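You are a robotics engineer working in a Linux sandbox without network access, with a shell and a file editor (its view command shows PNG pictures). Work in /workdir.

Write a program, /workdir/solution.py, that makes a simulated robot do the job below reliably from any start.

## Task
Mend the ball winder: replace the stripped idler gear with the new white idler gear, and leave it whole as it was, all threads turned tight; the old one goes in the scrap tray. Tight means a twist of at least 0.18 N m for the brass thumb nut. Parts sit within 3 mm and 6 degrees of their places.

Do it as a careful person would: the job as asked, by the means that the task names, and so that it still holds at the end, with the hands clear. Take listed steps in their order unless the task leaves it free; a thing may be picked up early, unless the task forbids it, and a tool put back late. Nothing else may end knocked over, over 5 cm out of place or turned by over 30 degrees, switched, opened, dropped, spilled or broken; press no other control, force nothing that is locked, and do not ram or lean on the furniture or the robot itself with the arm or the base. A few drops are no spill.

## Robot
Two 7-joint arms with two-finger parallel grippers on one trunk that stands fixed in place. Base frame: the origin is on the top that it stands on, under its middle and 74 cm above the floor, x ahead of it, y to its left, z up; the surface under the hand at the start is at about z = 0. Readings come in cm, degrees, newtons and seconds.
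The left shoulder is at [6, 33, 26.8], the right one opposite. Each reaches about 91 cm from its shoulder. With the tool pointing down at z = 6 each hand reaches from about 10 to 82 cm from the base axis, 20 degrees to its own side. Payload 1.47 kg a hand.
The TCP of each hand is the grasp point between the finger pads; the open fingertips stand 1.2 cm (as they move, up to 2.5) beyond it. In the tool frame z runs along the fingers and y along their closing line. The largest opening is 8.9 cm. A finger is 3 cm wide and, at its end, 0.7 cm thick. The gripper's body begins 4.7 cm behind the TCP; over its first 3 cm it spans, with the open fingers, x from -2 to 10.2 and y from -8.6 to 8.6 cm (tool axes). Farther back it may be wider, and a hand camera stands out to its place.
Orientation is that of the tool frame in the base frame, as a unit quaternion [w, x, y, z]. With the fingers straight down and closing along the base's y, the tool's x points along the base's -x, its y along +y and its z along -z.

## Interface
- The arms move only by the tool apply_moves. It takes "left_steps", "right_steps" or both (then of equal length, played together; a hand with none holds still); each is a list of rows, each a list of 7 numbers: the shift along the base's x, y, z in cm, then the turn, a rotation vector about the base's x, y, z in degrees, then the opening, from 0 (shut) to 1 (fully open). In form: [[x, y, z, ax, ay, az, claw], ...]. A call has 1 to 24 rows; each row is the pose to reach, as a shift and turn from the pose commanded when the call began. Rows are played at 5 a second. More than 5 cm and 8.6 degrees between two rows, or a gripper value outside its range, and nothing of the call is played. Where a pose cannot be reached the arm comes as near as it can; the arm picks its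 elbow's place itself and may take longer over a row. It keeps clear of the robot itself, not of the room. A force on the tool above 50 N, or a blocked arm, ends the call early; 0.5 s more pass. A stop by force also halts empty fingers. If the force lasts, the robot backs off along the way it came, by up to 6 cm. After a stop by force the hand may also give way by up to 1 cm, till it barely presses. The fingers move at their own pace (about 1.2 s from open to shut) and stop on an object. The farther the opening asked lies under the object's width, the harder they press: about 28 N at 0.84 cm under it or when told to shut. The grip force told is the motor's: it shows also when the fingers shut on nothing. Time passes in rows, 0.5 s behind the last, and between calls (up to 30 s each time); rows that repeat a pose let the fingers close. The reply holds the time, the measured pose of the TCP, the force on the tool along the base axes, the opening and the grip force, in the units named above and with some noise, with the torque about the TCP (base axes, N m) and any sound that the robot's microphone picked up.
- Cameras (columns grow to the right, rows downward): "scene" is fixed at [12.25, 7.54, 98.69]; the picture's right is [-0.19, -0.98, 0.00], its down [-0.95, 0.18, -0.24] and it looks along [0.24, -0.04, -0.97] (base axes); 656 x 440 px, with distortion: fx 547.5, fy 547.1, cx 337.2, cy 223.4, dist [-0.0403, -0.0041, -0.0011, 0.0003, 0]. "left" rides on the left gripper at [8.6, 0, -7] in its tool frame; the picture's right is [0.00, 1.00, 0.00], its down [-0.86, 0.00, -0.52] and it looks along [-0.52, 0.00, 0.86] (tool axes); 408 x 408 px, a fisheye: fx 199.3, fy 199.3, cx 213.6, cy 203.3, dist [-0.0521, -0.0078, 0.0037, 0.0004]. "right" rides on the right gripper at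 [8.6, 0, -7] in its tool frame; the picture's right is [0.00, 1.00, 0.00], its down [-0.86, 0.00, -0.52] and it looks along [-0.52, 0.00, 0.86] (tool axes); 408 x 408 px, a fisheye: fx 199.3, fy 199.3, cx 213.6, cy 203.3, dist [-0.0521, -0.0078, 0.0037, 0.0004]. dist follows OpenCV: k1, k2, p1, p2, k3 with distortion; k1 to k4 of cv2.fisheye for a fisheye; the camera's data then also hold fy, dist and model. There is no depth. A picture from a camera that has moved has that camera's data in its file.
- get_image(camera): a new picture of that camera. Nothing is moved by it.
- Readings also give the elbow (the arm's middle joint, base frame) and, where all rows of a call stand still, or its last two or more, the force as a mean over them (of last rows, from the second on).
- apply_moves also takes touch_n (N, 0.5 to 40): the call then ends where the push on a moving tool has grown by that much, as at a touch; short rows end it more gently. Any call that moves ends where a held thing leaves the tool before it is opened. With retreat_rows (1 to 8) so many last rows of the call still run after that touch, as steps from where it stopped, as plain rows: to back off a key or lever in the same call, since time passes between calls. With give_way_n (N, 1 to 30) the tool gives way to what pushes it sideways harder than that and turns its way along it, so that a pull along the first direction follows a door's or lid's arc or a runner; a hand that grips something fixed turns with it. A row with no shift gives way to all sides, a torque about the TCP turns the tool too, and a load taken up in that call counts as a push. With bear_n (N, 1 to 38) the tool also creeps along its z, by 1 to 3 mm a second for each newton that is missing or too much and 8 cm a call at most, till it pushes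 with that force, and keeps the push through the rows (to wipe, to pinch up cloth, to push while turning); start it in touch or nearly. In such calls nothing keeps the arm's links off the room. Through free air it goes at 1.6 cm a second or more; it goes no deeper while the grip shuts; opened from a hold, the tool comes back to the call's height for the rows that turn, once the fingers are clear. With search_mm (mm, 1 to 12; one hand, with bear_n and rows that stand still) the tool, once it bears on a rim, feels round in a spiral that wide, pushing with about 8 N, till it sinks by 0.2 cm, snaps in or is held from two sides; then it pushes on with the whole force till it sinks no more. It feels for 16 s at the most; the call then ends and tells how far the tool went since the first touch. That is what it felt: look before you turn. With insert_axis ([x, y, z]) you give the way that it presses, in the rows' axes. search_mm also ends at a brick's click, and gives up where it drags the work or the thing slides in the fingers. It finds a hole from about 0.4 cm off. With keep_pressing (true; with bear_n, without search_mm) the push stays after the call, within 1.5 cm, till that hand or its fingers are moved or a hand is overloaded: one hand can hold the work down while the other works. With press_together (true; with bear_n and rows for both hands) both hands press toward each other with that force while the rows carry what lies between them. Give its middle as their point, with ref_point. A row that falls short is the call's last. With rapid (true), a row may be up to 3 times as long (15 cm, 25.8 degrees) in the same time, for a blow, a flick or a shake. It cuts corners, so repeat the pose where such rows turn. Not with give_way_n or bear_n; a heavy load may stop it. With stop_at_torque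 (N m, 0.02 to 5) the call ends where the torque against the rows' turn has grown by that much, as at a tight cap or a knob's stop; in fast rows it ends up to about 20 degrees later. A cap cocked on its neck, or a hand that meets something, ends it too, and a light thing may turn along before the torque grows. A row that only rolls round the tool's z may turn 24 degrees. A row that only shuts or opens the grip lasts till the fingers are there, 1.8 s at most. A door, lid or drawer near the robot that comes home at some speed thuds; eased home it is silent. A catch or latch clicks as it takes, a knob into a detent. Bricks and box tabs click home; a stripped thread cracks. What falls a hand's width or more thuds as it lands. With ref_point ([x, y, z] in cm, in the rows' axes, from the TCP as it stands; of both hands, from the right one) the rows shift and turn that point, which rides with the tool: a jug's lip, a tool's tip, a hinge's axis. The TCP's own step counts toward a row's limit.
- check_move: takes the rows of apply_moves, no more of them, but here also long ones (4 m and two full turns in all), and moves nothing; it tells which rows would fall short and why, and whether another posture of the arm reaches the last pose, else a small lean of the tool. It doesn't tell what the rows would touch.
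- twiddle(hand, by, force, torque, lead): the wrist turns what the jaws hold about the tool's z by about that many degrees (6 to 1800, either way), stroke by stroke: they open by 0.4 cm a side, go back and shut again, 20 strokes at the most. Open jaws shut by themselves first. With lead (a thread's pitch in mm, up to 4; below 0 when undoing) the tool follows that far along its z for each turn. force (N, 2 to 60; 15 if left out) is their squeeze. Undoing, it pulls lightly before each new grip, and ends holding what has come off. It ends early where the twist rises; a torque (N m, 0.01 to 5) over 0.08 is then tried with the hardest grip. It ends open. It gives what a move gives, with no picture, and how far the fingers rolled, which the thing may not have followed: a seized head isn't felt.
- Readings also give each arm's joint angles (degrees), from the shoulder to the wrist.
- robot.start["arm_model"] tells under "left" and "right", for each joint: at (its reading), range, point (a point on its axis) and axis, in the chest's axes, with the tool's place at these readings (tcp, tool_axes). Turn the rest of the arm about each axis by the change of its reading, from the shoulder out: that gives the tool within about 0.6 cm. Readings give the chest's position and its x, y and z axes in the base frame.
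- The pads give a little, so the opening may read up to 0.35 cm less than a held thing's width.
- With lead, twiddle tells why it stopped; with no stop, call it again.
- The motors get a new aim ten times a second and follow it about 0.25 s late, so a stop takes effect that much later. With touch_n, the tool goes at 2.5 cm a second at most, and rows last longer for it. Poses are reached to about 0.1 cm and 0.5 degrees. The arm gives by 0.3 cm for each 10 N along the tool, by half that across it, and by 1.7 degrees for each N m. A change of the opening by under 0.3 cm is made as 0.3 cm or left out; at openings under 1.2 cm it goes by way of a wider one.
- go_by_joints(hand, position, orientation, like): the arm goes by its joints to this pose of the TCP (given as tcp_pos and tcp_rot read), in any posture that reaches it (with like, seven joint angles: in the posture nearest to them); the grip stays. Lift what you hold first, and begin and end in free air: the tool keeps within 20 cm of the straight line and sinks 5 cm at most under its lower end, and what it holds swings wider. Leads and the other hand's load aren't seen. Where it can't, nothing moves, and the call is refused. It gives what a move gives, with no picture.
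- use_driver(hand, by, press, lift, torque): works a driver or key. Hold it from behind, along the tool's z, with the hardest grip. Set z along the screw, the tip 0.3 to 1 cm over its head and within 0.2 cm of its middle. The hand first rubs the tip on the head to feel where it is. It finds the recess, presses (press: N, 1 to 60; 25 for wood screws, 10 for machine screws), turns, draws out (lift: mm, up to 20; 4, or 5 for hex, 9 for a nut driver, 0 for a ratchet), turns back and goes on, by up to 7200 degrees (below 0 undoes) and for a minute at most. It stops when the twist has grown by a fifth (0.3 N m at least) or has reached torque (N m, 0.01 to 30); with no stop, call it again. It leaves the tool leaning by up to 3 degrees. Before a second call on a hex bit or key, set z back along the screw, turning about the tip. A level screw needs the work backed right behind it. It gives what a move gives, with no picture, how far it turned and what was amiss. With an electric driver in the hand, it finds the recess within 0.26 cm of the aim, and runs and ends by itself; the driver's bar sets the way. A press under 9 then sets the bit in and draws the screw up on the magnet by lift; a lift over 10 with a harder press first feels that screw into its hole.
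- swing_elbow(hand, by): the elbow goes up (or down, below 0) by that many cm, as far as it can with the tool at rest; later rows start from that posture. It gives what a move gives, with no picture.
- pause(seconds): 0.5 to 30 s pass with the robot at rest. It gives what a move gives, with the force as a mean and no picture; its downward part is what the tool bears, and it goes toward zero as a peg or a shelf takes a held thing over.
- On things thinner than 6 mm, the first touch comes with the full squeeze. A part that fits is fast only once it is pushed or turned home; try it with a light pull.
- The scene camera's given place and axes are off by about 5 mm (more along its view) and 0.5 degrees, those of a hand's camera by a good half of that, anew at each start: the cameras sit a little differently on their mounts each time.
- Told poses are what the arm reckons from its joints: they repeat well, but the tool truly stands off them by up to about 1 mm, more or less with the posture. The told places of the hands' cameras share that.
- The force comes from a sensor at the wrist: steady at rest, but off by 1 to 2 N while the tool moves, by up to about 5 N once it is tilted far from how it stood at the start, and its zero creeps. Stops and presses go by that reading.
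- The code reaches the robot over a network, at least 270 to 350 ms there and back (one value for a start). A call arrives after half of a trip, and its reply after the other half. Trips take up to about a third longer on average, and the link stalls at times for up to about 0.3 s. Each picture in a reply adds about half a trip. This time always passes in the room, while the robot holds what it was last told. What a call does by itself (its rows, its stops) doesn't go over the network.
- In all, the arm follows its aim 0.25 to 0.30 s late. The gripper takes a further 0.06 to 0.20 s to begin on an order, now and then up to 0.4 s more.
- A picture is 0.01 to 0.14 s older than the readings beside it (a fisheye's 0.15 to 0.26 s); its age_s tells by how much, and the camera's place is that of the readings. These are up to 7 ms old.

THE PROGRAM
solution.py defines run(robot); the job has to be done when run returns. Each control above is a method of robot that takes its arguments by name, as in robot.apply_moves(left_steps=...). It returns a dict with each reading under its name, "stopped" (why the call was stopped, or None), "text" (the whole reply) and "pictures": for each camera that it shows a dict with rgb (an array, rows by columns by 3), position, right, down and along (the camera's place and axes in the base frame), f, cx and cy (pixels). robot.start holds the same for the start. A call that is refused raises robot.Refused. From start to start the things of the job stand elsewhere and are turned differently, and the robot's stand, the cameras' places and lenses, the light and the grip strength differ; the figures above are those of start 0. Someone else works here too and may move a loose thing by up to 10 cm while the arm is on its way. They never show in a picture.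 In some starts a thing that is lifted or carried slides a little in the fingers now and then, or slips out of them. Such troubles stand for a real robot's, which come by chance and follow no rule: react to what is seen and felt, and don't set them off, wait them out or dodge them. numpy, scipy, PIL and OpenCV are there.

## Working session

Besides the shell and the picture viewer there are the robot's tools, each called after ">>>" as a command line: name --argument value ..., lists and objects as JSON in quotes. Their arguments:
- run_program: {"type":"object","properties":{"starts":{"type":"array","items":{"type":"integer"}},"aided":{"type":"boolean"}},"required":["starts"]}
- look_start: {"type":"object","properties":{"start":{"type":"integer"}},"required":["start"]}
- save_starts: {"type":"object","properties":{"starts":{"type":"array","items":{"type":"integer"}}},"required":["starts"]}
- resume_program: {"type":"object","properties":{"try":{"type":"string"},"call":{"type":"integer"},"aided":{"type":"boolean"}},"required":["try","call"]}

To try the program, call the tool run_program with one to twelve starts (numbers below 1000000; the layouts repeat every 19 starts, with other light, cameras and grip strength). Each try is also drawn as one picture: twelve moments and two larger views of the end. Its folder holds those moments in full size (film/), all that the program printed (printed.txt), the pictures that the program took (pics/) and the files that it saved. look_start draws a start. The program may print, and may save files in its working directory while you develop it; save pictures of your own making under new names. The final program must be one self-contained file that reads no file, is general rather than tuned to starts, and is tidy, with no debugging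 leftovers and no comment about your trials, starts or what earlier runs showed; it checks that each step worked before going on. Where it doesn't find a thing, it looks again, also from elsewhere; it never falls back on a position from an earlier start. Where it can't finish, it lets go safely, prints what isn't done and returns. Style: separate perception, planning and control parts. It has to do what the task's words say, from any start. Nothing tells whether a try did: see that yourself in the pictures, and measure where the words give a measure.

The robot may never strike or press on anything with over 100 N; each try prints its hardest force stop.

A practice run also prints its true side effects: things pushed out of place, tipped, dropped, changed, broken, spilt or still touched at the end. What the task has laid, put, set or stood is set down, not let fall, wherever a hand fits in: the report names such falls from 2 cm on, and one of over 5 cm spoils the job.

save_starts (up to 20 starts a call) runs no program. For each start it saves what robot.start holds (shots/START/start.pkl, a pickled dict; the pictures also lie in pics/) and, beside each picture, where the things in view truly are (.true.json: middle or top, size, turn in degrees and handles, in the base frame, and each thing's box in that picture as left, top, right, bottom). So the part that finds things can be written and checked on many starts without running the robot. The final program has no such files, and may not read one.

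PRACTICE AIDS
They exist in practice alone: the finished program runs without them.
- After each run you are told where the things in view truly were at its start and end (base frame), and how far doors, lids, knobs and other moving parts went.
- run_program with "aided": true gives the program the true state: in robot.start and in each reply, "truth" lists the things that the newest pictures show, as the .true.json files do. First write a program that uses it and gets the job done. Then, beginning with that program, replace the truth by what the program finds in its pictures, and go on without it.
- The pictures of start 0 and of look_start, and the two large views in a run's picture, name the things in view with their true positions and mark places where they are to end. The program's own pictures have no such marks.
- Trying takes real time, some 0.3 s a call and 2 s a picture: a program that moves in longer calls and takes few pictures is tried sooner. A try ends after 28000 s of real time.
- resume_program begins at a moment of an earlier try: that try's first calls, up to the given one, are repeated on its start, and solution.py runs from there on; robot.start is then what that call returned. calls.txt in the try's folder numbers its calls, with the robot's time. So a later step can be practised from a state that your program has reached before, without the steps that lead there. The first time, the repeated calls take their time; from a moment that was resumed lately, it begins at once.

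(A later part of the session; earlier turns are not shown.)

View /workdir/runs/026_start46/film.png

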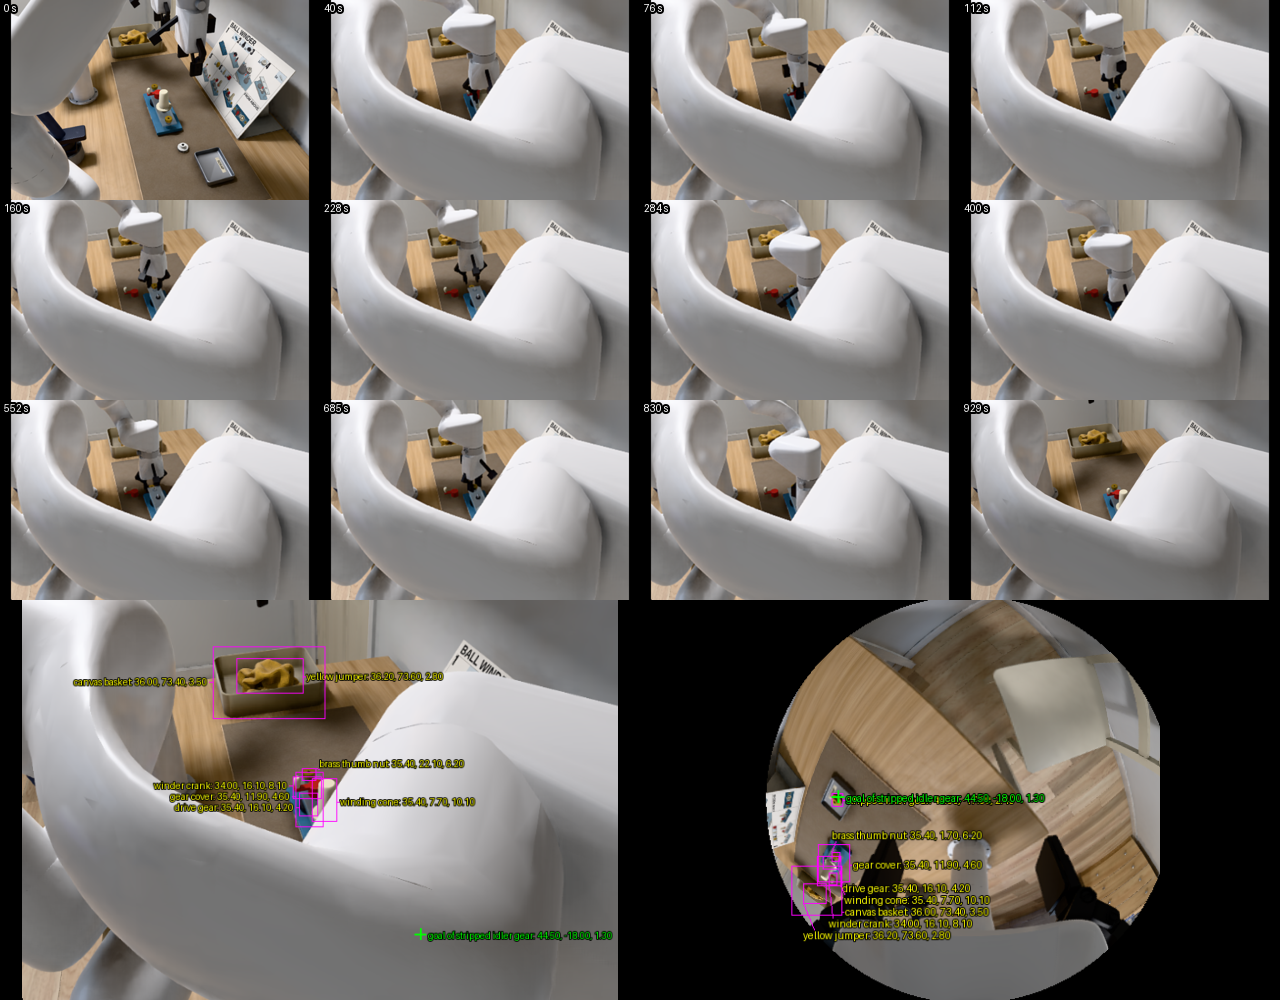

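```bash
cd /workdir && ls runs/026_start43/film runs/026_start43/pics | head -150 | tr '\n' ' '; echo; cat runs/026_start43/printed.txt; head -30 runs/026_start43/log.txt | cut -c1-200
```

```text
runs/026_start43/film: 00_0s.png 01_35s.png 02_80s.png 03_120s.png 04_172s.png 05_241s.png 06_378s.png 07_519s.png 08_647s.png 09_757s.png 10_932s.png 11_1098s.png  runs/026_start43/pics: 000_left.json 000_left.png 000_right.json 000_right.png 000_scene.json 000_scene.png 006_left.json 006_left.png 008_left.json 008_left.png 011_left.json 011_left.png 014_left.json 014_left.png 016_left.json 016_left.png 019_left.json 019_left.png 023_left.json 023_left.png 032_left.json 032_left.png 041_left.json 041_left.png 045_left.json 045_left.png 049_left.json 049_left.png 058_left.json 058_left.png 067_left.json 067_left.png 071_left.json 071_left.png 074_left.json 074_left.png 143_left.json 143_left.png 151_left.json 151_left.png 154_left.json 154_left.png 157_left.json 157_left.png 220_left.json 220_left.png 228_left.json 228_left.png 231_left.json 231_left.png 234_left.json 234_left.png 242_left.json 242_left.png 249_left.json 249_left.png 252_left.json 252_left.png 256_left.json 256_left.png 263_left.json 263_left.png 271_left.json 271_left.png 273_left.json 273_left.png 276_left.json 276_left.png 279_left.json 279_left.png 284_left.json 284_left.png 287_left.json 287_left.png 295_left.json 295_left.png 299_left.json 299_left.png 302_left.json 302_left.png 305_left.json 305_left.png 310_left.json 310_left.png 313_left.json 313_left.png 322_left.json 322_left.png 324_left.json 324_left.png 327_left.json 327_left.png 331_left.json 331_left.png 336_left.json 336_left.png 339_left.json 339_left.png 386_left.json 386_left.png 388_left.json 388_left.png 391_left.json 391_left.png 394_left.json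 394_left.png 399_left.json 399_left.png 402_left.json 402_left.png 448_left.json 448_left.png 450_left.json 450_left.png 454_left.json 454_left.png 457_left.json 457_left.png 461_left.json 461_left.png 464_left.json 464_left.png 473_left.json 473_left.png 478_left.json 478_left.png 481_left.json 481_left.png 483_left.json 483_left.png 485_left.json 485_left.png 487_left.json 487_left.png 489_left.json 
While fitting the cone: the cone is not where it stood
The winder is mended.
time 1098.0 calls 539
== finding the winder
   find_winder winder -> True [35.  12.   0.9]  e=0.00/0 cpu=0.7
== measuring the winder
#1 r t=6 20 [  -6.16  -34.66   -1.31    0.02   -0.11 -158.85    1.  ]  p=[ 32.47 -41.2   33.55] f=21.0 tl=0.4 F=[-0.2  0.  -0.1] T=0.00 o=8.88 j7=-34 
#2 r t=8 8 [ -2.47 -13.86  -0.53  -0.03   0.01 -63.54   1.  ]  p=[ 29.99 -55.06  33.  ] f=-42.6 tl=0.3 F=[ 0.   0.  -0.1] T=0.00 o=8.88 j7=5 
  > survey left []
#3 l t=11 12 [ -6.94 -16.87  -8.46   0.     0.    90.     1.  ]  p=[35.07 11.97 18.53] f=-89.8 tl=0.1 F=[-0.2  0.  -0.2] T=-0.01 o=8.88 j7=-51 
#4 picture
#5 l t=15 12 [-0.07  0.03 -0.03  0.   -0.13 89.84  1.  ]  p=[34.95 12.02 18.46] f=-0.2 tl=0.2 F=[ 0.  -0.3 -0.2] T=0.02 o=8.88 j7=36 
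#6 picture
#7 l t=19 12 [ 0.05 -0.02  0.04 -0.18  0.   89.32  1.  ]  p=[35.   11.97 18.49] f=89.5 tl=0.2 F=[ 0.2 -0.5  0. ] T=0.00 o=8.88 j7=121 
#8 picture
   survey winder -> True [35.49 12.05  0.9 ]  e=0.80/2863 cpu=1.1
== finding the white gear
      settle white gear [44.83  8.78  0.9 ] e=0.74/138 c=0.98 s=0.74 moved=0.06
      settle white gear [ 47.39 -14.73   0.9 ] e=0.65/139 c=1.00 s=0.65 moved=0.79
      settle white gear [ 40.38 -12.92   0.9 ] e=0.56/137 c=0.63 s=0.56 moved=1.04
      settle white gear [ 47.26 -22.69   0.9 ] e=0.54/138 c=0.93 s=0.54 moved=0.47
      settle white gear [ 41.31 -22.66   0.9 ] e=0.48/139 c=0.90 s=0.48 moved=0.19
   search white gear -> True [44.83  8.78  0.9 ]  e=0.48/139 cpu=0.5
#9 l t=24 7 [  5.83  -3.19   0.01  -0.07  -0.15 -51.47   1.  ]  p=[40.87  8.83 18.52] f=37.4 tl=0.1 F=[ 0.2 -0.2 -0.1] T=-0.01 o=8.88 j7=71 
#10 picture
      settle white gear [45.28  9.08  0.9 ] e=0.96/134 c=0.80 s=0.96 moved=0.22
      settle white gear [34.92 -0.33  0.9 ] e=0.67/48 c=0.99 s=0.67 moved=1.06
      settle white gear [ 41.64 -12.11   0.9 ] e=0.52/95 c=0.37 s=0.00 moved=1.15
      settle white gear [34.7  23.72  0.9 ] e=0.52/37 c=0.97 s=0.00 moved=0.60
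      settle white gear [ 44.04 -11.99   0.9 ] e=0.52/133 c=0.24 s=0.00 moved=1.46
   search white gear -> True [45.28  9.08  0.9 ]  e=0.52/133 cpu=0.3
== finding the scrap tray
      settle scrap tray [ 43.81 -17.85   0.9 ] e=0.89/168 c=0.87 s=0.89 moved=0.36
```

View /workdir/runs/026_start43/film.png

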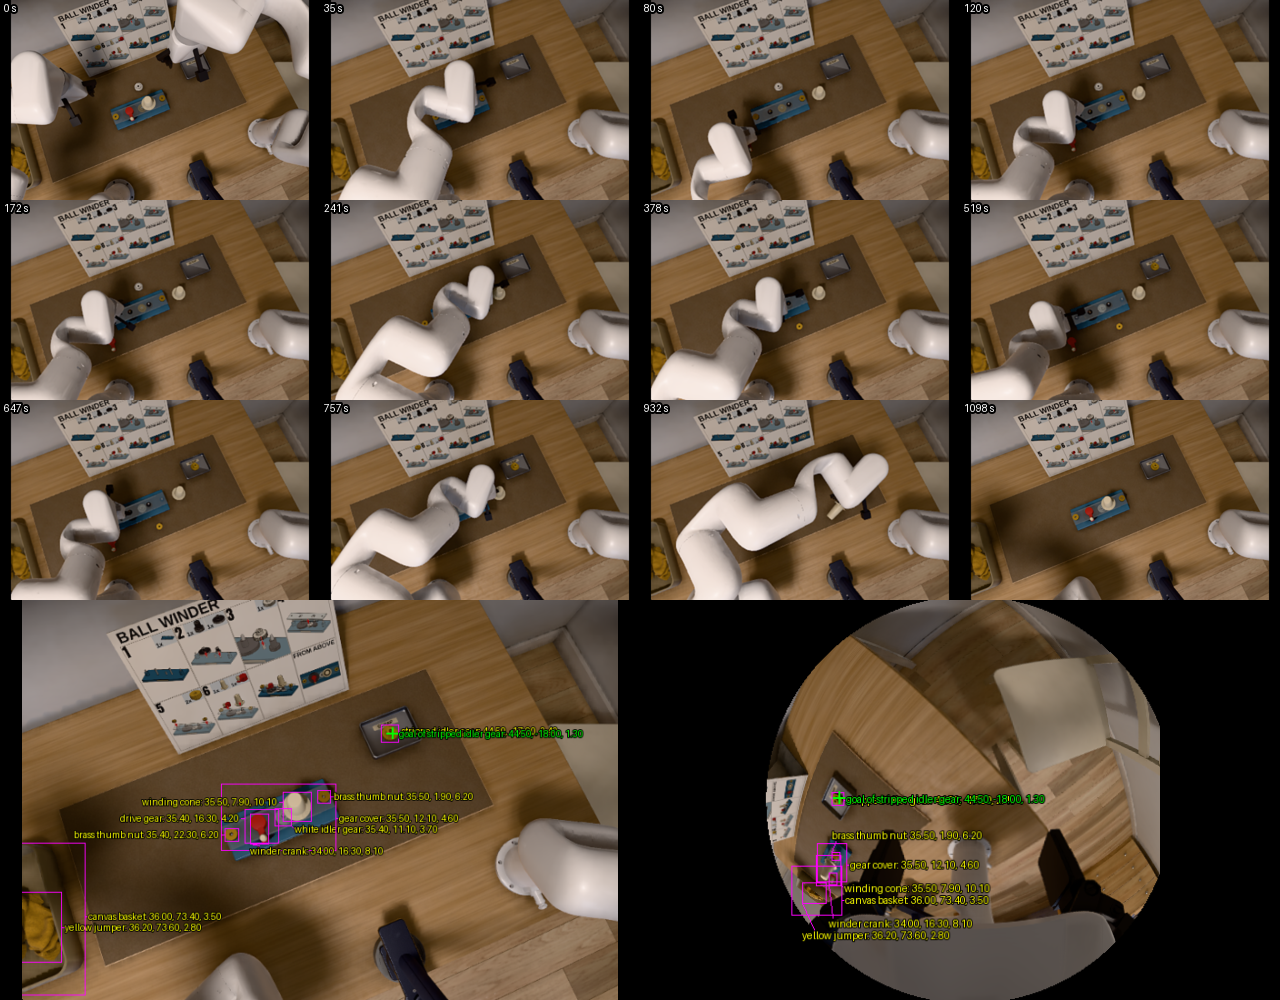

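```bash
cd /workdir && cat src/00_head.py src/10_shapes.py src/15_parts.py
```

```text
"""Mend the ball winder: strip it, swap the idler gear, and build it up again.

Lengths are in cm, angles in degrees, forces in N; places are in the base frame.
"""
import contextlib
import functools
import itertools
import math
from dataclasses import dataclass

import cv2
import numpy as np
from scipy.ndimage import gaussian_filter, map_coordinates, maximum_filter
from scipy.optimize import least_squares
from scipy.spatial.transform import Rotation


# ----------------------------------------------------------------------------
# Geometry
# ----------------------------------------------------------------------------

UP = np.array([0.0, 0.0, 1.0])


def rotation(vector):
    return Rotation.from_rotvec(np.asarray(vector, float), degrees=True).as_matrix()


def rotation_vector(matrix):
    return Rotation.from_matrix(matrix).as_rotvec(degrees=True)


def about_z(angle):
    return rotation([0, 0, angle])


def wrap(angle, period=360.0):
    return (angle + period / 2) % period - period / 2


def heading(vector):
    return math.degrees(math.atan2(vector[1], vector[0]))


def norm(vector):
    return float(np.linalg.norm(vector))


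def unit(vectors):
    return vectors / np.maximum(np.linalg.norm(vectors, axis=-1, keepdims=True), 1e-9)


def at_height(point, z):
    return np.array([point[0], point[1], z], float)


def shortest_turn(a, b):
    """The smallest rotation that takes the direction a to the direction b."""
    axis = np.cross(a, b)
    angle = math.degrees(math.atan2(norm(axis), float(np.dot(a, b))))
    return rotation(unit(axis) * angle)


def span(limit, step):
    count = round(limit / step)
    return np.arange(-count, count + 1) * step


def outwards(limit, step):
    """The values of a span, the smallest first."""
    return sorted(span(limit, step), key=abs)


def nearest_first(origin, length, width, step, point):
    """The spots of a grid round an origin, by their distance from a point."""
    x, y = np.meshgrid(span(length, step), span(width, step))
    spots = origin(np.c_[x.ravel(), y.ravel(), np.zeros(x.size)])
    return spots[np.argsort(np.linalg.norm((spots - point)[:, :2], axis=1), kind="stable")]


def downward(facing, lean=0.0):
    """The tool pointing down with its camera side towards a heading; lean swings the fingertips that way."""
    return about_z(facing) @ np.diag([1.0, -1.0, -1.0]) @ rotation([0, lean, 0])


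class Pose:
    """A rigid placement: position p and rotation matrix R."""

    def __init__(self, p=(0, 0, 0), R=None):
        self.p = np.array(p, float)
        self.R = np.eye(3) if R is None else np.array(R, float)

    def __matmul__(self, other):
        return Pose(self.p + self.R @ other.p, self.R @ other.R)

    def __call__(self, points):
        return np.asarray(points, float) @ self.R.T + self.p

    def inverse(self):
        return Pose(-self.R.T @ self.p, self.R.T)

    def shifted(self, shift):
        return Pose(self.p + shift, self.R)

    def raised(self, height):
        return self.shifted(height * UP)

    def level_with(self, z):
        return Pose(at_height(self.p, z), self.R)

    def nudged(self, step):
        """Shifted by step[:3] and turned about its own origin by step[3:]."""
        return Pose(self.p + step[:3], rotation(step[3:]) @ self.R)

    def upright(self, turn=0.0):
        """Stood level at the same place, and turned about the vertical."""
        return Pose(self.p, about_z(turn) @ shortest_turn(self.R[:, 2], UP) @ self.R)

    @property
    def yaw(self):
        return heading(self.R[:, 0])

    @property
    def tilt(self):
        return math.degrees(math.acos(np.clip(self.R[2, 2], -1, 1)))

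    @property
    def facing(self):
        """Of a tool: the heading of its camera side."""
        return heading(self.R[:, 1]) + 90


# ----------------------------------------------------------------------------
# Shapes of the parts
# ----------------------------------------------------------------------------

@dataclass(frozen=True)
class Round:
    """An upright cylinder or cone stump; rims names the ends (0 and 1) that show an edge."""
    z0: float
    z1: float
    r0: float
    r1: float = 0.0
    x: float = 0.0
    y: float = 0.0
    bore: float = 0.0
    rims: tuple = (0, 1)
    colour: str = ""
    opaque: bool = True

    def radius(self, z):
        return self.r0 + ((self.r1 or self.r0) - self.r0) * (z - self.z0) / (self.z1 - self.z0)

    def holds(self, points, margin):
        z = points[..., 2]
        off = np.hypot(points[..., 0] - self.x, points[..., 1] - self.y)
        return (z > self.z0 - margin) & (z < self.z1 + margin) & (off < self.radius(z) + margin)

    def box(self):
        r = max(self.r0, self.r1)
        return np.array([[self.x - r, self.y - r, self.z0], [self.x + r, self.y + r, self.z1]])

    @functools.cache
    def corners(self):
        return np.concatenate([circle(self.x, self.y, z, self.radius(z), 0.6)[0] for z in (self.z0, self.z1)])

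    def edges(self, eye, spacing):
        """Points and tangents of the rims and of the outline seen from eye."""
        ends = [(self.z0, self.z1)[end] for end in self.rims]
        parts = [circle(self.x, self.y, z, self.radius(z), spacing) for z in ends]
        if self.bore:
            end = self.z1 if eye[2] > self.z0 else self.z0
            parts.append(circle(self.x, self.y, end, self.bore, spacing / 2))
        offset = eye[:2] - (self.x, self.y)
        reach = self.radius(eye[2]) / max(norm(offset), 1e-6)
        if abs(reach) < 1:
            for side in (-1, 1):
                angle = math.atan2(offset[1], offset[0]) + side * math.acos(reach)
                ends = [(self.x + self.radius(z) * math.cos(angle),
                         self.y + self.radius(z) * math.sin(angle), z) for z in (self.z0, self.z1)]
                parts.append(line(*ends, spacing))
        return parts


@dataclass(frozen=True)
class Block:
    """A box along its own axes; holes are (x, y, radius) through it."""
    x0: float
    x1: float
    y0: float
    y1: float
    z0: float
    z1: float
    holes: tuple = ()
    colour: str = ""
    opaque: bool = True

    def holds(self, points, margin):
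        low, high = self.box()
        return np.all((points > low - margin) & (points < high + margin), axis=-1)

    def box(self):
        return np.array([[self.x0, self.y0, self.z0], [self.x1, self.y1, self.z1]])

    @functools.cache
    def corners(self):
        low, high = self.box()
        return np.array(list(itertools.product(np.linspace(low[0], high[0], 7), *self.box().T[1:])))

    def edges(self, eye, spacing):
        corners = [(self.x0, self.y0), (self.x1, self.y0), (self.x1, self.y1), (self.x0, self.y1)]
        parts = []
        for a, b in zip(corners, corners[1:] + corners[:1]):
            parts += [line((*a, z), (*b, z), 2 * spacing) for z in (self.z0, self.z1)]
        top = self.z1 if eye[2] > self.z0 else self.z0
        return parts + [circle(x, y, top, r, spacing / 2) for x, y, r in self.holes]


def circle(x, y, z, radius, spacing):
    count = max(10, round(2 * math.pi * radius / spacing))
    angles = np.arange(count) * 2 * math.pi / count
    cos, sin, zero = np.cos(angles), np.sin(angles), np.zeros(count)
    return np.c_[x + radius * cos, y + radius * sin, z + zero], np.c_[-sin, cos, zero]


def line(a, b, spacing):
    a, b = np.array(a, float), np.array(b, float)
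    count = max(1, round(norm(b - a) / spacing))
    along = (np.arange(count)[:, None] + 0.5) / count
    return a + along * (b - a), np.tile(unit(b - a), (count, 1))


@functools.lru_cache(maxsize=256)
def fill(solid, spacing):
    """Points all through a solid."""
    axes = [np.linspace(low, high, 2 + int((high - low) / spacing)) for low, high in solid.box().T]
    points = np.stack(np.meshgrid(*axes), axis=-1).reshape(-1, 3)
    return points[solid.holds(points, 0.12)]


@dataclass(frozen=True, eq=False)
class Body:
    """Solids at a pose."""
    solids: tuple
    pose: Pose

    def holds(self, points, margin):
        local = self.pose.inverse()(points)
        return np.any([solid.holds(local, margin) for solid in self.solids], axis=0)

    def edges(self, eye, spacing):
        local = self.pose.inverse()(eye)
        parts = [part for solid in self.solids for part in solid.edges(local, spacing)]
        points, tangents = (np.concatenate(column) for column in zip(*parts))
        return self.pose(points), tangents @ self.pose.R.T

    def cloud(self, spacing=0.4):
        return self.pose(np.concatenate([fill(solid, spacing) for solid in self.solids]))

    def corners(self):
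        return self.pose(np.concatenate([solid.corners() for solid in self.solids]))

    def at(self, pose):
        return Body(self.solids, pose)


BOARD_TOP = 0.9
FULL_OPENING = 8.87

# Each shape has its origin in the middle of its foot. The base's x runs towards the crank.
STUD_X, SPINDLE_X, PIN_X = 10.2, 4.2, -1.0
BASE = (
    Block(-11.9, 11.9, -4.73, 4.73, 0.35, 1.58, colour="blue"),
    Round(1.74, 2.63, 3.44, x=SPINDLE_X), Round(1.74, 2.63, 1.47, x=-SPINDLE_X),
    Round(1.58, 3.64, 0.26, x=PIN_X),
    *(solid for side in (-1, 1) for solid in (
        Round(1.58, 3.92, 1.0, x=side * STUD_X, colour="blue"), Round(3.92, 5.72, 0.23, x=side * STUD_X),
        Round(2.63, 4.72, 0.89, x=side * SPINDLE_X), Round(4.72, 6.04, 0.35, x=side * SPINDLE_X))),
)
BOARD = (Block(-45, 45, -18, 18, -0.2, 0, opaque=False),)
TRAY = (Block(-6, 6, -4.5, 4.5, 1.8, 1.97, colour="grey", opaque=False),)
TRAY_FLOOR = 0.4
TRAY_WALLS = (Block(-6, 6, -4.5, 4.5, 0, TRAY_FLOOR), *(Block(x, x + 0.5, -4.5, 4.5, 0, 2) for x in (-6, 5.5)),
              *(Block(-6, 6, y, y + 0.5, 0, 2) for y in (-4.5, 4)))
NUT = (Round(0, 0.47, 0.78, bore=0.35, colour="brass"), Round(0.47, 1.55, 1.27, bore=0.35, colour="brass"))
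COVER = (Block(-11.8, 11.8, -2.7, 2.7, 1.0, 1.55, colour="glass", opaque=False,
               holes=((-STUD_X, 0, 0.37), (-SPINDLE_X, 0, 1.0), (SPINDLE_X, 0, 1.0), (STUD_X, 0, 0.37))),)
CRANK = (Round(0, 2.32, 1.58, colour="red"), Block(-4.37, -1.4, -0.7, 0.7, 1.82, 2.32, colour="red"),
         Round(2.32, 3.8, 0.45, 0.85, x=-3.68, rims=(0,)), Round(3.8, 4.85, 0.85, 0.5, x=-3.68, rims=(1,)))
CONE = (Round(0, 1.85, 1.04), Round(1.85, 2.0, 2.92, colour="cream"),
        Round(2.0, 8.4, 1.88, 1.57, rims=(0,), colour="cream"), Round(8.4, 8.7, 1.57, 1.31, rims=(1,)))


def gear_solids(colour):
    return Round(0, 0.95, 1.8, bore=0.39, colour=colour), Round(0.95, 2.05, 0.89, bore=0.39, colour=colour)


def fingertip(opening):
    """How far the fingertips stand beyond the TCP."""
    return float(np.interp(opening, [2.6, 3.5, 4.5, 5.5, 7.0, FULL_OPENING], [2.5, 2.45, 2.38, 2.2, 1.87, 1.2]))


def hand_solids(opening):
    """The fingers and the palm in the tool frame."""
    tip, inner = fingertip(opening), opening / 2
    solids = [Block(-2.3, 2.3, -6, 6, -12, -4.7)]
    for thickness, z0, z1 in ((0.8, -1.8, 0), (1.6, -3.6, -1.5), (3.0, -6, -3.4), (5.0, -8, -5.6)):
        for side in (-1, 1):
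            y0, y1 = sorted((side * inner, side * (inner + thickness)))
            solids.append(Block(-1.5, 1.5, y0, y1, tip + z0, tip + z1))
    return tuple(solids)


@dataclass(eq=False)
class Thing:
    """Something on the board. It looks the same after a turn by period, which is 0 if it is round."""
    name: str
    solids: tuple
    period: float
    pose: Pose = None
    lost: bool = False

    @property
    def body(self):
        return Body(self.solids, self.pose)

    @property
    def shape(self):
        return Body(self.solids, Pose())

    @property
    def bulk(self):
        """What the hand can run into."""
        return Body(TRAY_WALLS if self.solids is TRAY else self.solids, self.pose)

    @property
    def colour(self):
        return next(solid.colour for solid in self.solids if solid.colour)

    @property
    def yaw_spread(self):
        return 30 / np.abs(self.shape.cloud()[:, 0]).max() if self.period else 0.0


@dataclass(eq=False)
class Part(Thing):
    """A part of the winder that the hand moves."""
    seat: Pose = None     # its place in the frame of the base
    hold: float = 0.0     # height of the TCP over its foot in the plain grip from above
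    width: float = 0.0    # what the jaws close on
    band: tuple = ()      # between which heights over its foot the jaws can take it
    steady: float = 0.0   # the tilt from which it falls back onto its foot
    perch: float = 0.0    # how far over its seat it rests before it is pushed or turned home
    entry: float = 1.8    # how far over its seat it is clear of the pins
    seated: bool = True

    @property
    def gap(self):
        """The opening with which the fingers come and go."""
        return self.width + 1.6

    @property
    def waist(self):
        return sum(self.band) / 2


def winder_parts():
    """The cone, the crank, both nuts, the cover, the stripped gear and the white one."""
    gear = dict(period=0, seat=Pose([PIN_X, 0, 1.7]), hold=2.65, width=3.45, band=(0.2, 0.8), steady=45, entry=2.5)
    nut = dict(solids=NUT, period=0, hold=2.75, width=2.5, band=(0.7, 1.3), steady=20, perch=0.54)
    return [
        Part("cone", CONE, 0, seat=Pose([-SPINDLE_X, 0, 4.8]), hold=7.3, width=3.45, band=(4.9, 5.9), steady=5,
             perch=0.12),
        Part("crank", CRANK, 360, seat=Pose([SPINDLE_X, 0, 4.8]), hold=2.9, width=3.2, band=(0.6, 1.9), steady=15,
             perch=0.12),
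        Part("nut by the crank", seat=Pose([STUD_X, 0, 4.5]), **nut),
        Part("nut by the cone", seat=Pose([-STUD_X, 0, 4.5]), **nut),
        Part("cover", COVER, 180, seat=Pose([0, 0, 2.9]), hold=2.45, width=5.4, band=(0.3, 1.3), steady=40,
             entry=2.7),
        Part("stripped gear", gear_solids("brass"), **gear),
        Part("white gear", gear_solids("white"), seated=False, **gear),
    ]
```

```bash
cd /workdir && awk '/== fitting the nut by the cone/{p=1} /== fitting the cone/{if(p){c++}; if(c>1) exit} p' runs/026_start43/log.txt | grep -v settle | cut -c1-185 | awk 'NR<32 || NR>62' | head -90
python3 - <<'E'
from PIL import Image
import glob
d='/workdir/runs/026_start43/'
ims=[Image.open(d+'pics/%d_left.png'%i).convert('RGB') for i in (399,402,448,450,454,473)]
W=Image.new('RGB',(408*3,408*2))
for i,im in enumerate(ims): W.paste(im,((i%3)*408,(i//3)*408))
W.save('/workdir/tmp/v43.png')
E
```

```text
== fitting the nut by the cone
#337 l t=654 9 [ -9.8  -15.05  -0.08  -0.43  -0.09 -71.62   0.46]  p=[25.48  7.2  11.99] f=-89.5 tl=0.2 F=[ 0.3 -0.2 -0.4] T=0.00 o=4.12 j7=-43 
#338 picture
   confirm nut by the cone -> True [25.53  7.25  0.9 ]  e=0.85/75 cpu=0.0
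#339 l t=655 1 [ 0.05  0.05  0.   -0.16  0.16  0.06  0.46]  p=[25.57  7.33 12.01] f=-89.4 tl=0.1 F=[ 0.2 -0.3 -0.2] T=0.00 o=4.12 j7=-43 
#340 l t=660 17 [-0.04 -0.08 -8.36  0.08  0.08 -0.1   0.46] {'touch_n': 4.0} p=[25.55  7.2   3.65] f=-89.4 tl=0.5 F=[0.3 0.  0. ] T=0.02 o=4.12 j7=-39 
#341 picture
   confirm nut by the cone -> True [25.49  7.21  0.9 ]  e=0.99/75 cpu=0.0
#342 l t=661 1 [-0.06  0.01  0.   -0.32 -0.33 -0.1   0.46]  p=[25.54  7.21  3.67] f=-89.4 tl=0.3 F=[ 0.2 -0.1 -0.4] T=0.02 o=4.12 j7=-39 
#343 l t=663 2 [0. 0. 0. 0. 0. 0. 0.]  p=[25.54  7.21  3.67] f=-89.4 tl=0.4 F=[ 0.1 -0.1 -0.1] T=0.02 o=2.52 j7=-39 
#344 picture
   confirm nut by the cone -> True [25.49  7.21  0.9 ]  e=0.96/54 cpu=0.0
#345 l t=665 4 [0. 0. 1. 0. 0. 0. 0.] {'touch_n': 14} p=[25.53  7.22  4.66] f=-89.4 tl=0.4 F=[ 0.2 -0.2 -0.5] T=0.00 o=2.52 j7=-40 
#346 l t=667 4 [0.   0.   5.73 0.   0.   0.   0.  ]  p=[25.46  7.25 10.33] f=-89.4 tl=0.4 F=[ 0.  -0.3 -1. ] T=-0.01 o=2.52 j7=-43 
#347 l t=672 20 [  8.73  -4.63   0.05   0.19  -0.04 154.92   0.  ]  p=[34.29  2.54 10.45] f=65.3 tl=0.3 F=[ 0.4 -0.2 -0.6] T=0.01 o=2.52 j7=113 
#348 l t=673 3 [ 1.31 -0.69  0.01  0.    0.02 23.24  0.  ]  p=[35.55  1.9  10.43] f=88.5 tl=0.3 F=[ 0.4 -0.2 -0.3] T=0.01 o=2.52 j7=137 
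#349 picture
   pose_in_hand nut by the cone -> moved [-0.03  0.01 -0.14] [0. 0. 0.] [35.56  1.9   7.52]  e=0.98/54 cpu=0.0
   follow_winder winder -> True [35.36 12.14  0.9 ]  e=0.75/758 cpu=0.3
#350 l t=675 1 [-0.06  0.04  0.    0.15 -0.18 -5.55  0.  ]  p=[35.47  1.97 10.38] f=83.4 tl=0.7 F=[ 0.3 -0.1 -0.3] T=0.02 o=2.52 j7=132 
#351 l t=676 1 [ 0.02 -0.03 -0.27 -0.32 -0.   -1.04  0.  ] {'touch_n': 3.0} p=[35.5   1.9  10.15] f=82.3 tl=0.2 F=[ 0.1 -0.1 -0.6] T=0.01 o=2.52 j7=131 
#352 picture
   pose_in_hand nut by the cone -> moved [-0.04  0.01  0.04] [0. 0. 0.] [35.47  1.91  7.28]  e=0.97/54 cpu=0.0
   follow_winder winder -> True [35.38 12.12  0.9 ]  e=0.78/758 cpu=0.3
#353 l t=678 1 [ 0.07  0.01  0.    0.24 -0.13  0.42  0.  ]  p=[35.59  1.88 10.14] f=82.3 tl=0.2 F=[ 0.4 -0.2 -0.5] T=0.02 o=2.52 j7=131 
#354 l t=681 16 [-0.02  0.03 -2.47  0.24 -0.13  0.35  0.  ] {'touch_n': 3.0} p=[35.6  1.9  8.9] f=82.7 tl=0.5 F=[ 0.  -0.3 -0.4] T=0.00 o=2.4 j7=133 stopped in row 11 (left hand): the f
#355 l t=683 4 [0. 0. 0. 0. 0. 0. 0.]  p=[35.53  1.94  8.91] f=82.7 tl=0.3 F=[ 0.2 -0.5 -0.4] T=0.01 o=2.4 j7=133 
#356 l t=685 6 [0. 0. 0. 0. 0. 0. 0.] {'bear_n': 5, 'give_way_n': 1} p=[35.55  1.9   8.71] f=82.7 tl=0.8 F=[ 0.  -1.8  3. ] T=0.01 o=2.4 j7=134 
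#357 l t=686 2 [0. 0. 0. 0. 0. 0. 0.]  p=[35.55  1.91  8.71] f=82.7 tl=0.7 F=[-0.3 -1.2  3.4] T=0.02 o=2.4 j7=134 
#358 l t=690 11 [   0.      0.     -0.07    0.93    2.92 -262.88    0.  ] {'stop_at_torque': 0.1} p=[35.5   1.84  8.62] f=179.5 tl=0.3 F=[-3.6 -0.7  6. ] T=0.03 o=2.4 j7=-124 
#359 l t=691 2 [0.   0.   0.   0.   0.   0.   0.41]  p=[35.5   1.84  8.61] f=179.4 tl=0.3 F=[ 0.  -0.3 -0.2] T=0.01 o=3.6 j7=-124 
#391 l t=762 1 [ 0.06 -0.02  0.02  0.07 -0.09 -0.    0.41]  p=[35.61  1.9   8.13] f=75.5 tl=0.1 F=[-0.1 -0.2 -0.3] T=0.00 o=3.6 j7=125 
#392 l t=790 twiddle  {'hand': 'left', 'by': 540, 'force': 20, 'torque': 0.27, 'lead': 1.0} p=[35.5   1.86  7.97] f=-58.4 tl=0.3 F=[ 0.3 -0.4 -0.3] T=0.00 o=3.88 j7=-7 fingers rolled: 3
#393 l t=792 2 [0.   0.   0.   0.   0.   0.   0.46]  p=[35.5   1.86  7.97] f=-58.4 tl=0.3 F=[ 0.3 -0.3 -0.2] T=-0.01 o=4.16 j7=-7 
#394 l t=793 4 [0.   0.   4.   0.   0.   0.   0.46]  p=[35.53  1.91 12.  ] f=-58.5 tl=0.3 F=[ 0.2 -0.3  0.1] T=0.01 o=4.16 j7=-11 
#395 picture
   follow_winder winder -> True [35.42 12.15  0.9 ]  e=0.74/364 cpu=0.3
   sits_home nut by the cone -> True [35.56  1.96  5.4 ]  e=0.94/74 cpu=0.0 dz=0.04
== fitting the crank
#396 l t=797 10 [-8.1  26.11  0.   -0.24 -0.12 59.02  0.54]  p=[27.36 27.97 11.94] f=0.6 tl=0.5 F=[ 0.4 -0.2 -0.4] T=0.00 o=4.76 j7=4 
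#397 picture
   confirm crank -> True [27.46 28.03  0.9 ]  e=0.88/135 cpu=0.2
#398 l t=799 1 [ 0.1   0.06  0.    0.46 -0.11  0.03  0.54]  p=[27.52 28.02 11.95] f=0.5 tl=0.3 F=[ 0.  -0.4  0.4] T=0.00 o=4.76 j7=4 
#399 l t=803 17 [-0.06  0.01 -8.15 -0.34 -0.    0.14  0.54] {'touch_n': 4.0} p=[27.47 28.04  3.82] f=0.5 tl=0.3 F=[-0.1 -0.6  0. ] T=0.02 o=4.76 j7=4 
#400 picture
   confirm crank -> True [27.47 28.04  0.9 ]  e=0.75/126 cpu=0.1
#401 l t=805 1 [-0.   -0.   -0.02 -0.34 -0.    0.71  0.54]  p=[27.47 28.06  3.83] f=1.4 tl=0.5 F=[-0.1 -0.3 -0.1] T=0.00 o=4.76 j7=4 
#402 l t=807 2 [0. 0. 0. 0. 0. 0. 0.]  p=[27.47 28.06  3.83] f=1.4 tl=0.4 F=[ 0.4 -0.5  0.3] T=-0.01 o=3.2 j7=4 
#403 picture
   confirm crank -> True [27.4  28.15  0.9 ]  e=0.66/108 cpu=0.1
#404 l t=809 4 [0. 0. 1. 0. 0. 0. 0.] {'touch_n': 14} p=[27.43 28.09  4.84] f=1.4 tl=0.4 F=[ 0.2 -0.6 -0.5] T=0.01 o=3.2 j7=4 
#405 l t=811 5 [0.   0.   6.04 0.   0.   0.   0.  ]  p=[27.46 28.05 10.9 ] f=1.4 tl=0.4 F=[ 0.6 -0.3 -0.4] T=0.00 o=3.2 j7=5 
#406 l t=813 5 [  7.97 -11.78  -0.02   0.     0.     0.88   0.  ]  p=[35.47 16.26 10.84] f=2.1 tl=0.4 F=[ 0.4 -0.3 -0.5] T=0.00 o=3.2 j7=22 
#407 picture
   pose_in_hand crank -> moved [-0.01 -0.01 -0.06] [-0.    0.    1.05] [35.4  16.34  7.85]  e=0.71/112 cpu=0.1
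   follow_winder winder -> True [35.46 12.15  0.9 ]  e=0.76/1022 cpu=0.4
#408 l t=815 1 [ 0.02  0.    0.   -0.    0.11 -0.99  0.  ]  p=[35.44 16.28 10.82] f=1.1 tl=0.2 F=[-0.1 -0.1 -0.4] T=-0.01 o=3.2 j7=22 
#409 l t=816 1 [ 0.05 -0.02 -0.33 -0.12 -0.11 -0.07  0.  ] {'touch_n': 3.0} p=[35.45 16.28 10.48] f=1.1 tl=0.3 F=[ 0.   0.  -0.5] T=0.00 o=3.2 j7=22 
#410 picture
   pose_in_hand crank -> moved [-0.   -0.03 -0.  ] [ 0.   -0.    0.75] [35.37 16.34  7.48]  e=0.75/113 cpu=0.1
   follow_winder winder -> True [35.47 12.14  0.9 ]  e=0.81/1007 cpu=0.4
#411 l t=818 1 [ 0.05  0.    0.   -0.12 -0.   -0.78  0.  ]  p=[35.51 16.23 10.54] f=0.3 tl=0.5 F=[ 0.4 -0.3 -0.5] T=0.01 o=3.2 j7=21 
#412 l t=821 16 [-0.01  0.05 -2.44  0.11 -0.11  0.02  0.  ] {'touch_n': 3.0} p=[35.53 16.28  8.81] f=0.3 tl=0.5 F=[-0.1 -0.4  0.6] T=0.01 o=3.2 j7=22 stopped in row 13 (left hand): the 
#413 l t=823 4 [0. 0. 0. 0. 0. 0. 0.]  p=[35.53 16.27  8.81] f=0.3 tl=0.5 F=[-0.2 -0.5  0.2] T=0.01 o=3.2 j7=22 
#414 l t=825 6 [0. 0. 0. 0. 0. 0. 0.] {'bear_n': 5, 'give_way_n': 1} p=[35.52 16.26  8.8 ] f=0.3 tl=0.4 F=[-0.6 -0.1  4.4] T=0.01 o=3.2 j7=22 
#415 l t=828 10 [0. 0. 0. 0. 0. 0. 0.] {'bear_n': 20, 'give_way_n': 2} p=[35.46 16.31  8.66] f=0.3 tl=0.6 F=[-2.3 -1.2 20.2] T=0.03 o=3.2 j7=22 heard: snap
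#416 l t=830 4 [0. 0. 0. 0. 0. 0. 0.] {'bear_n': 1} p=[35.46 16.32  8.66] f=0.5 tl=0.7 F=[ 4.6 -4.5  3.9] T=0.06 o=3.2 j7=22 
#417 l t=832 2 [0.   0.   0.   0.   0.   0.   0.54]  p=[35.46 16.32  8.65] f=0.5 tl=0.8 F=[ 0.5 -0.4 -0.1] T=0.00 o=4.8 j7=22 
#418 l t=834 4 [0.   0.   4.   0.   0.   0.   0.54]  p=[35.01 16.55 12.31] f=0.5 tl=0.5 F=[ 0.   0.  -0.3] T=0.01 o=4.8 j7=20 
#419 picture
   follow_winder winder -> True [35.5  12.13  0.9 ]  e=0.76/983 cpu=0.4
   sits_home crank -> True [35.45 16.33  5.7 ]  e=0.78/136 cpu=0.0 dz=0.00
== fitting the cone
#420 l t=836 1 [0.   0.   0.56 0.   0.   0.   0.57]  p=[35.05 16.49 12.78] f=0.5 tl=0.6 F=[ 0.2 -0.4 -0.1] T=0.00 o=5.12 j7=20 
#421 l t=839 12 [  0.45 -22.48   0.09   0.09  -0.63 -89.76   0.57]  p=[35.53 -6.   12.97] f=-89.4 tl=0.2 F=[ 0.7 -0.4  0.1] T=0.00 o=5.12 j7=-28 
#422 l t=840 1 [-0.03  0.01 -0.4  -0.    0.16  0.05  0.57]  p=[35.41 -5.93 12.5 ] f=-89.2 tl=0.2 F=[-0.2 -0.6 -0.2] T=0.01 o=5.12 j7=-28 
#423 picture
   confirm cone -> False [35.5  -5.99  0.9 ]  e=0.20/205 cpu=0.1
   search cone -> False [35.5  -5.99  0.9 ]  e=0.28/205 cpu=0.3
!! SETBACK the cone is not where it stood
```

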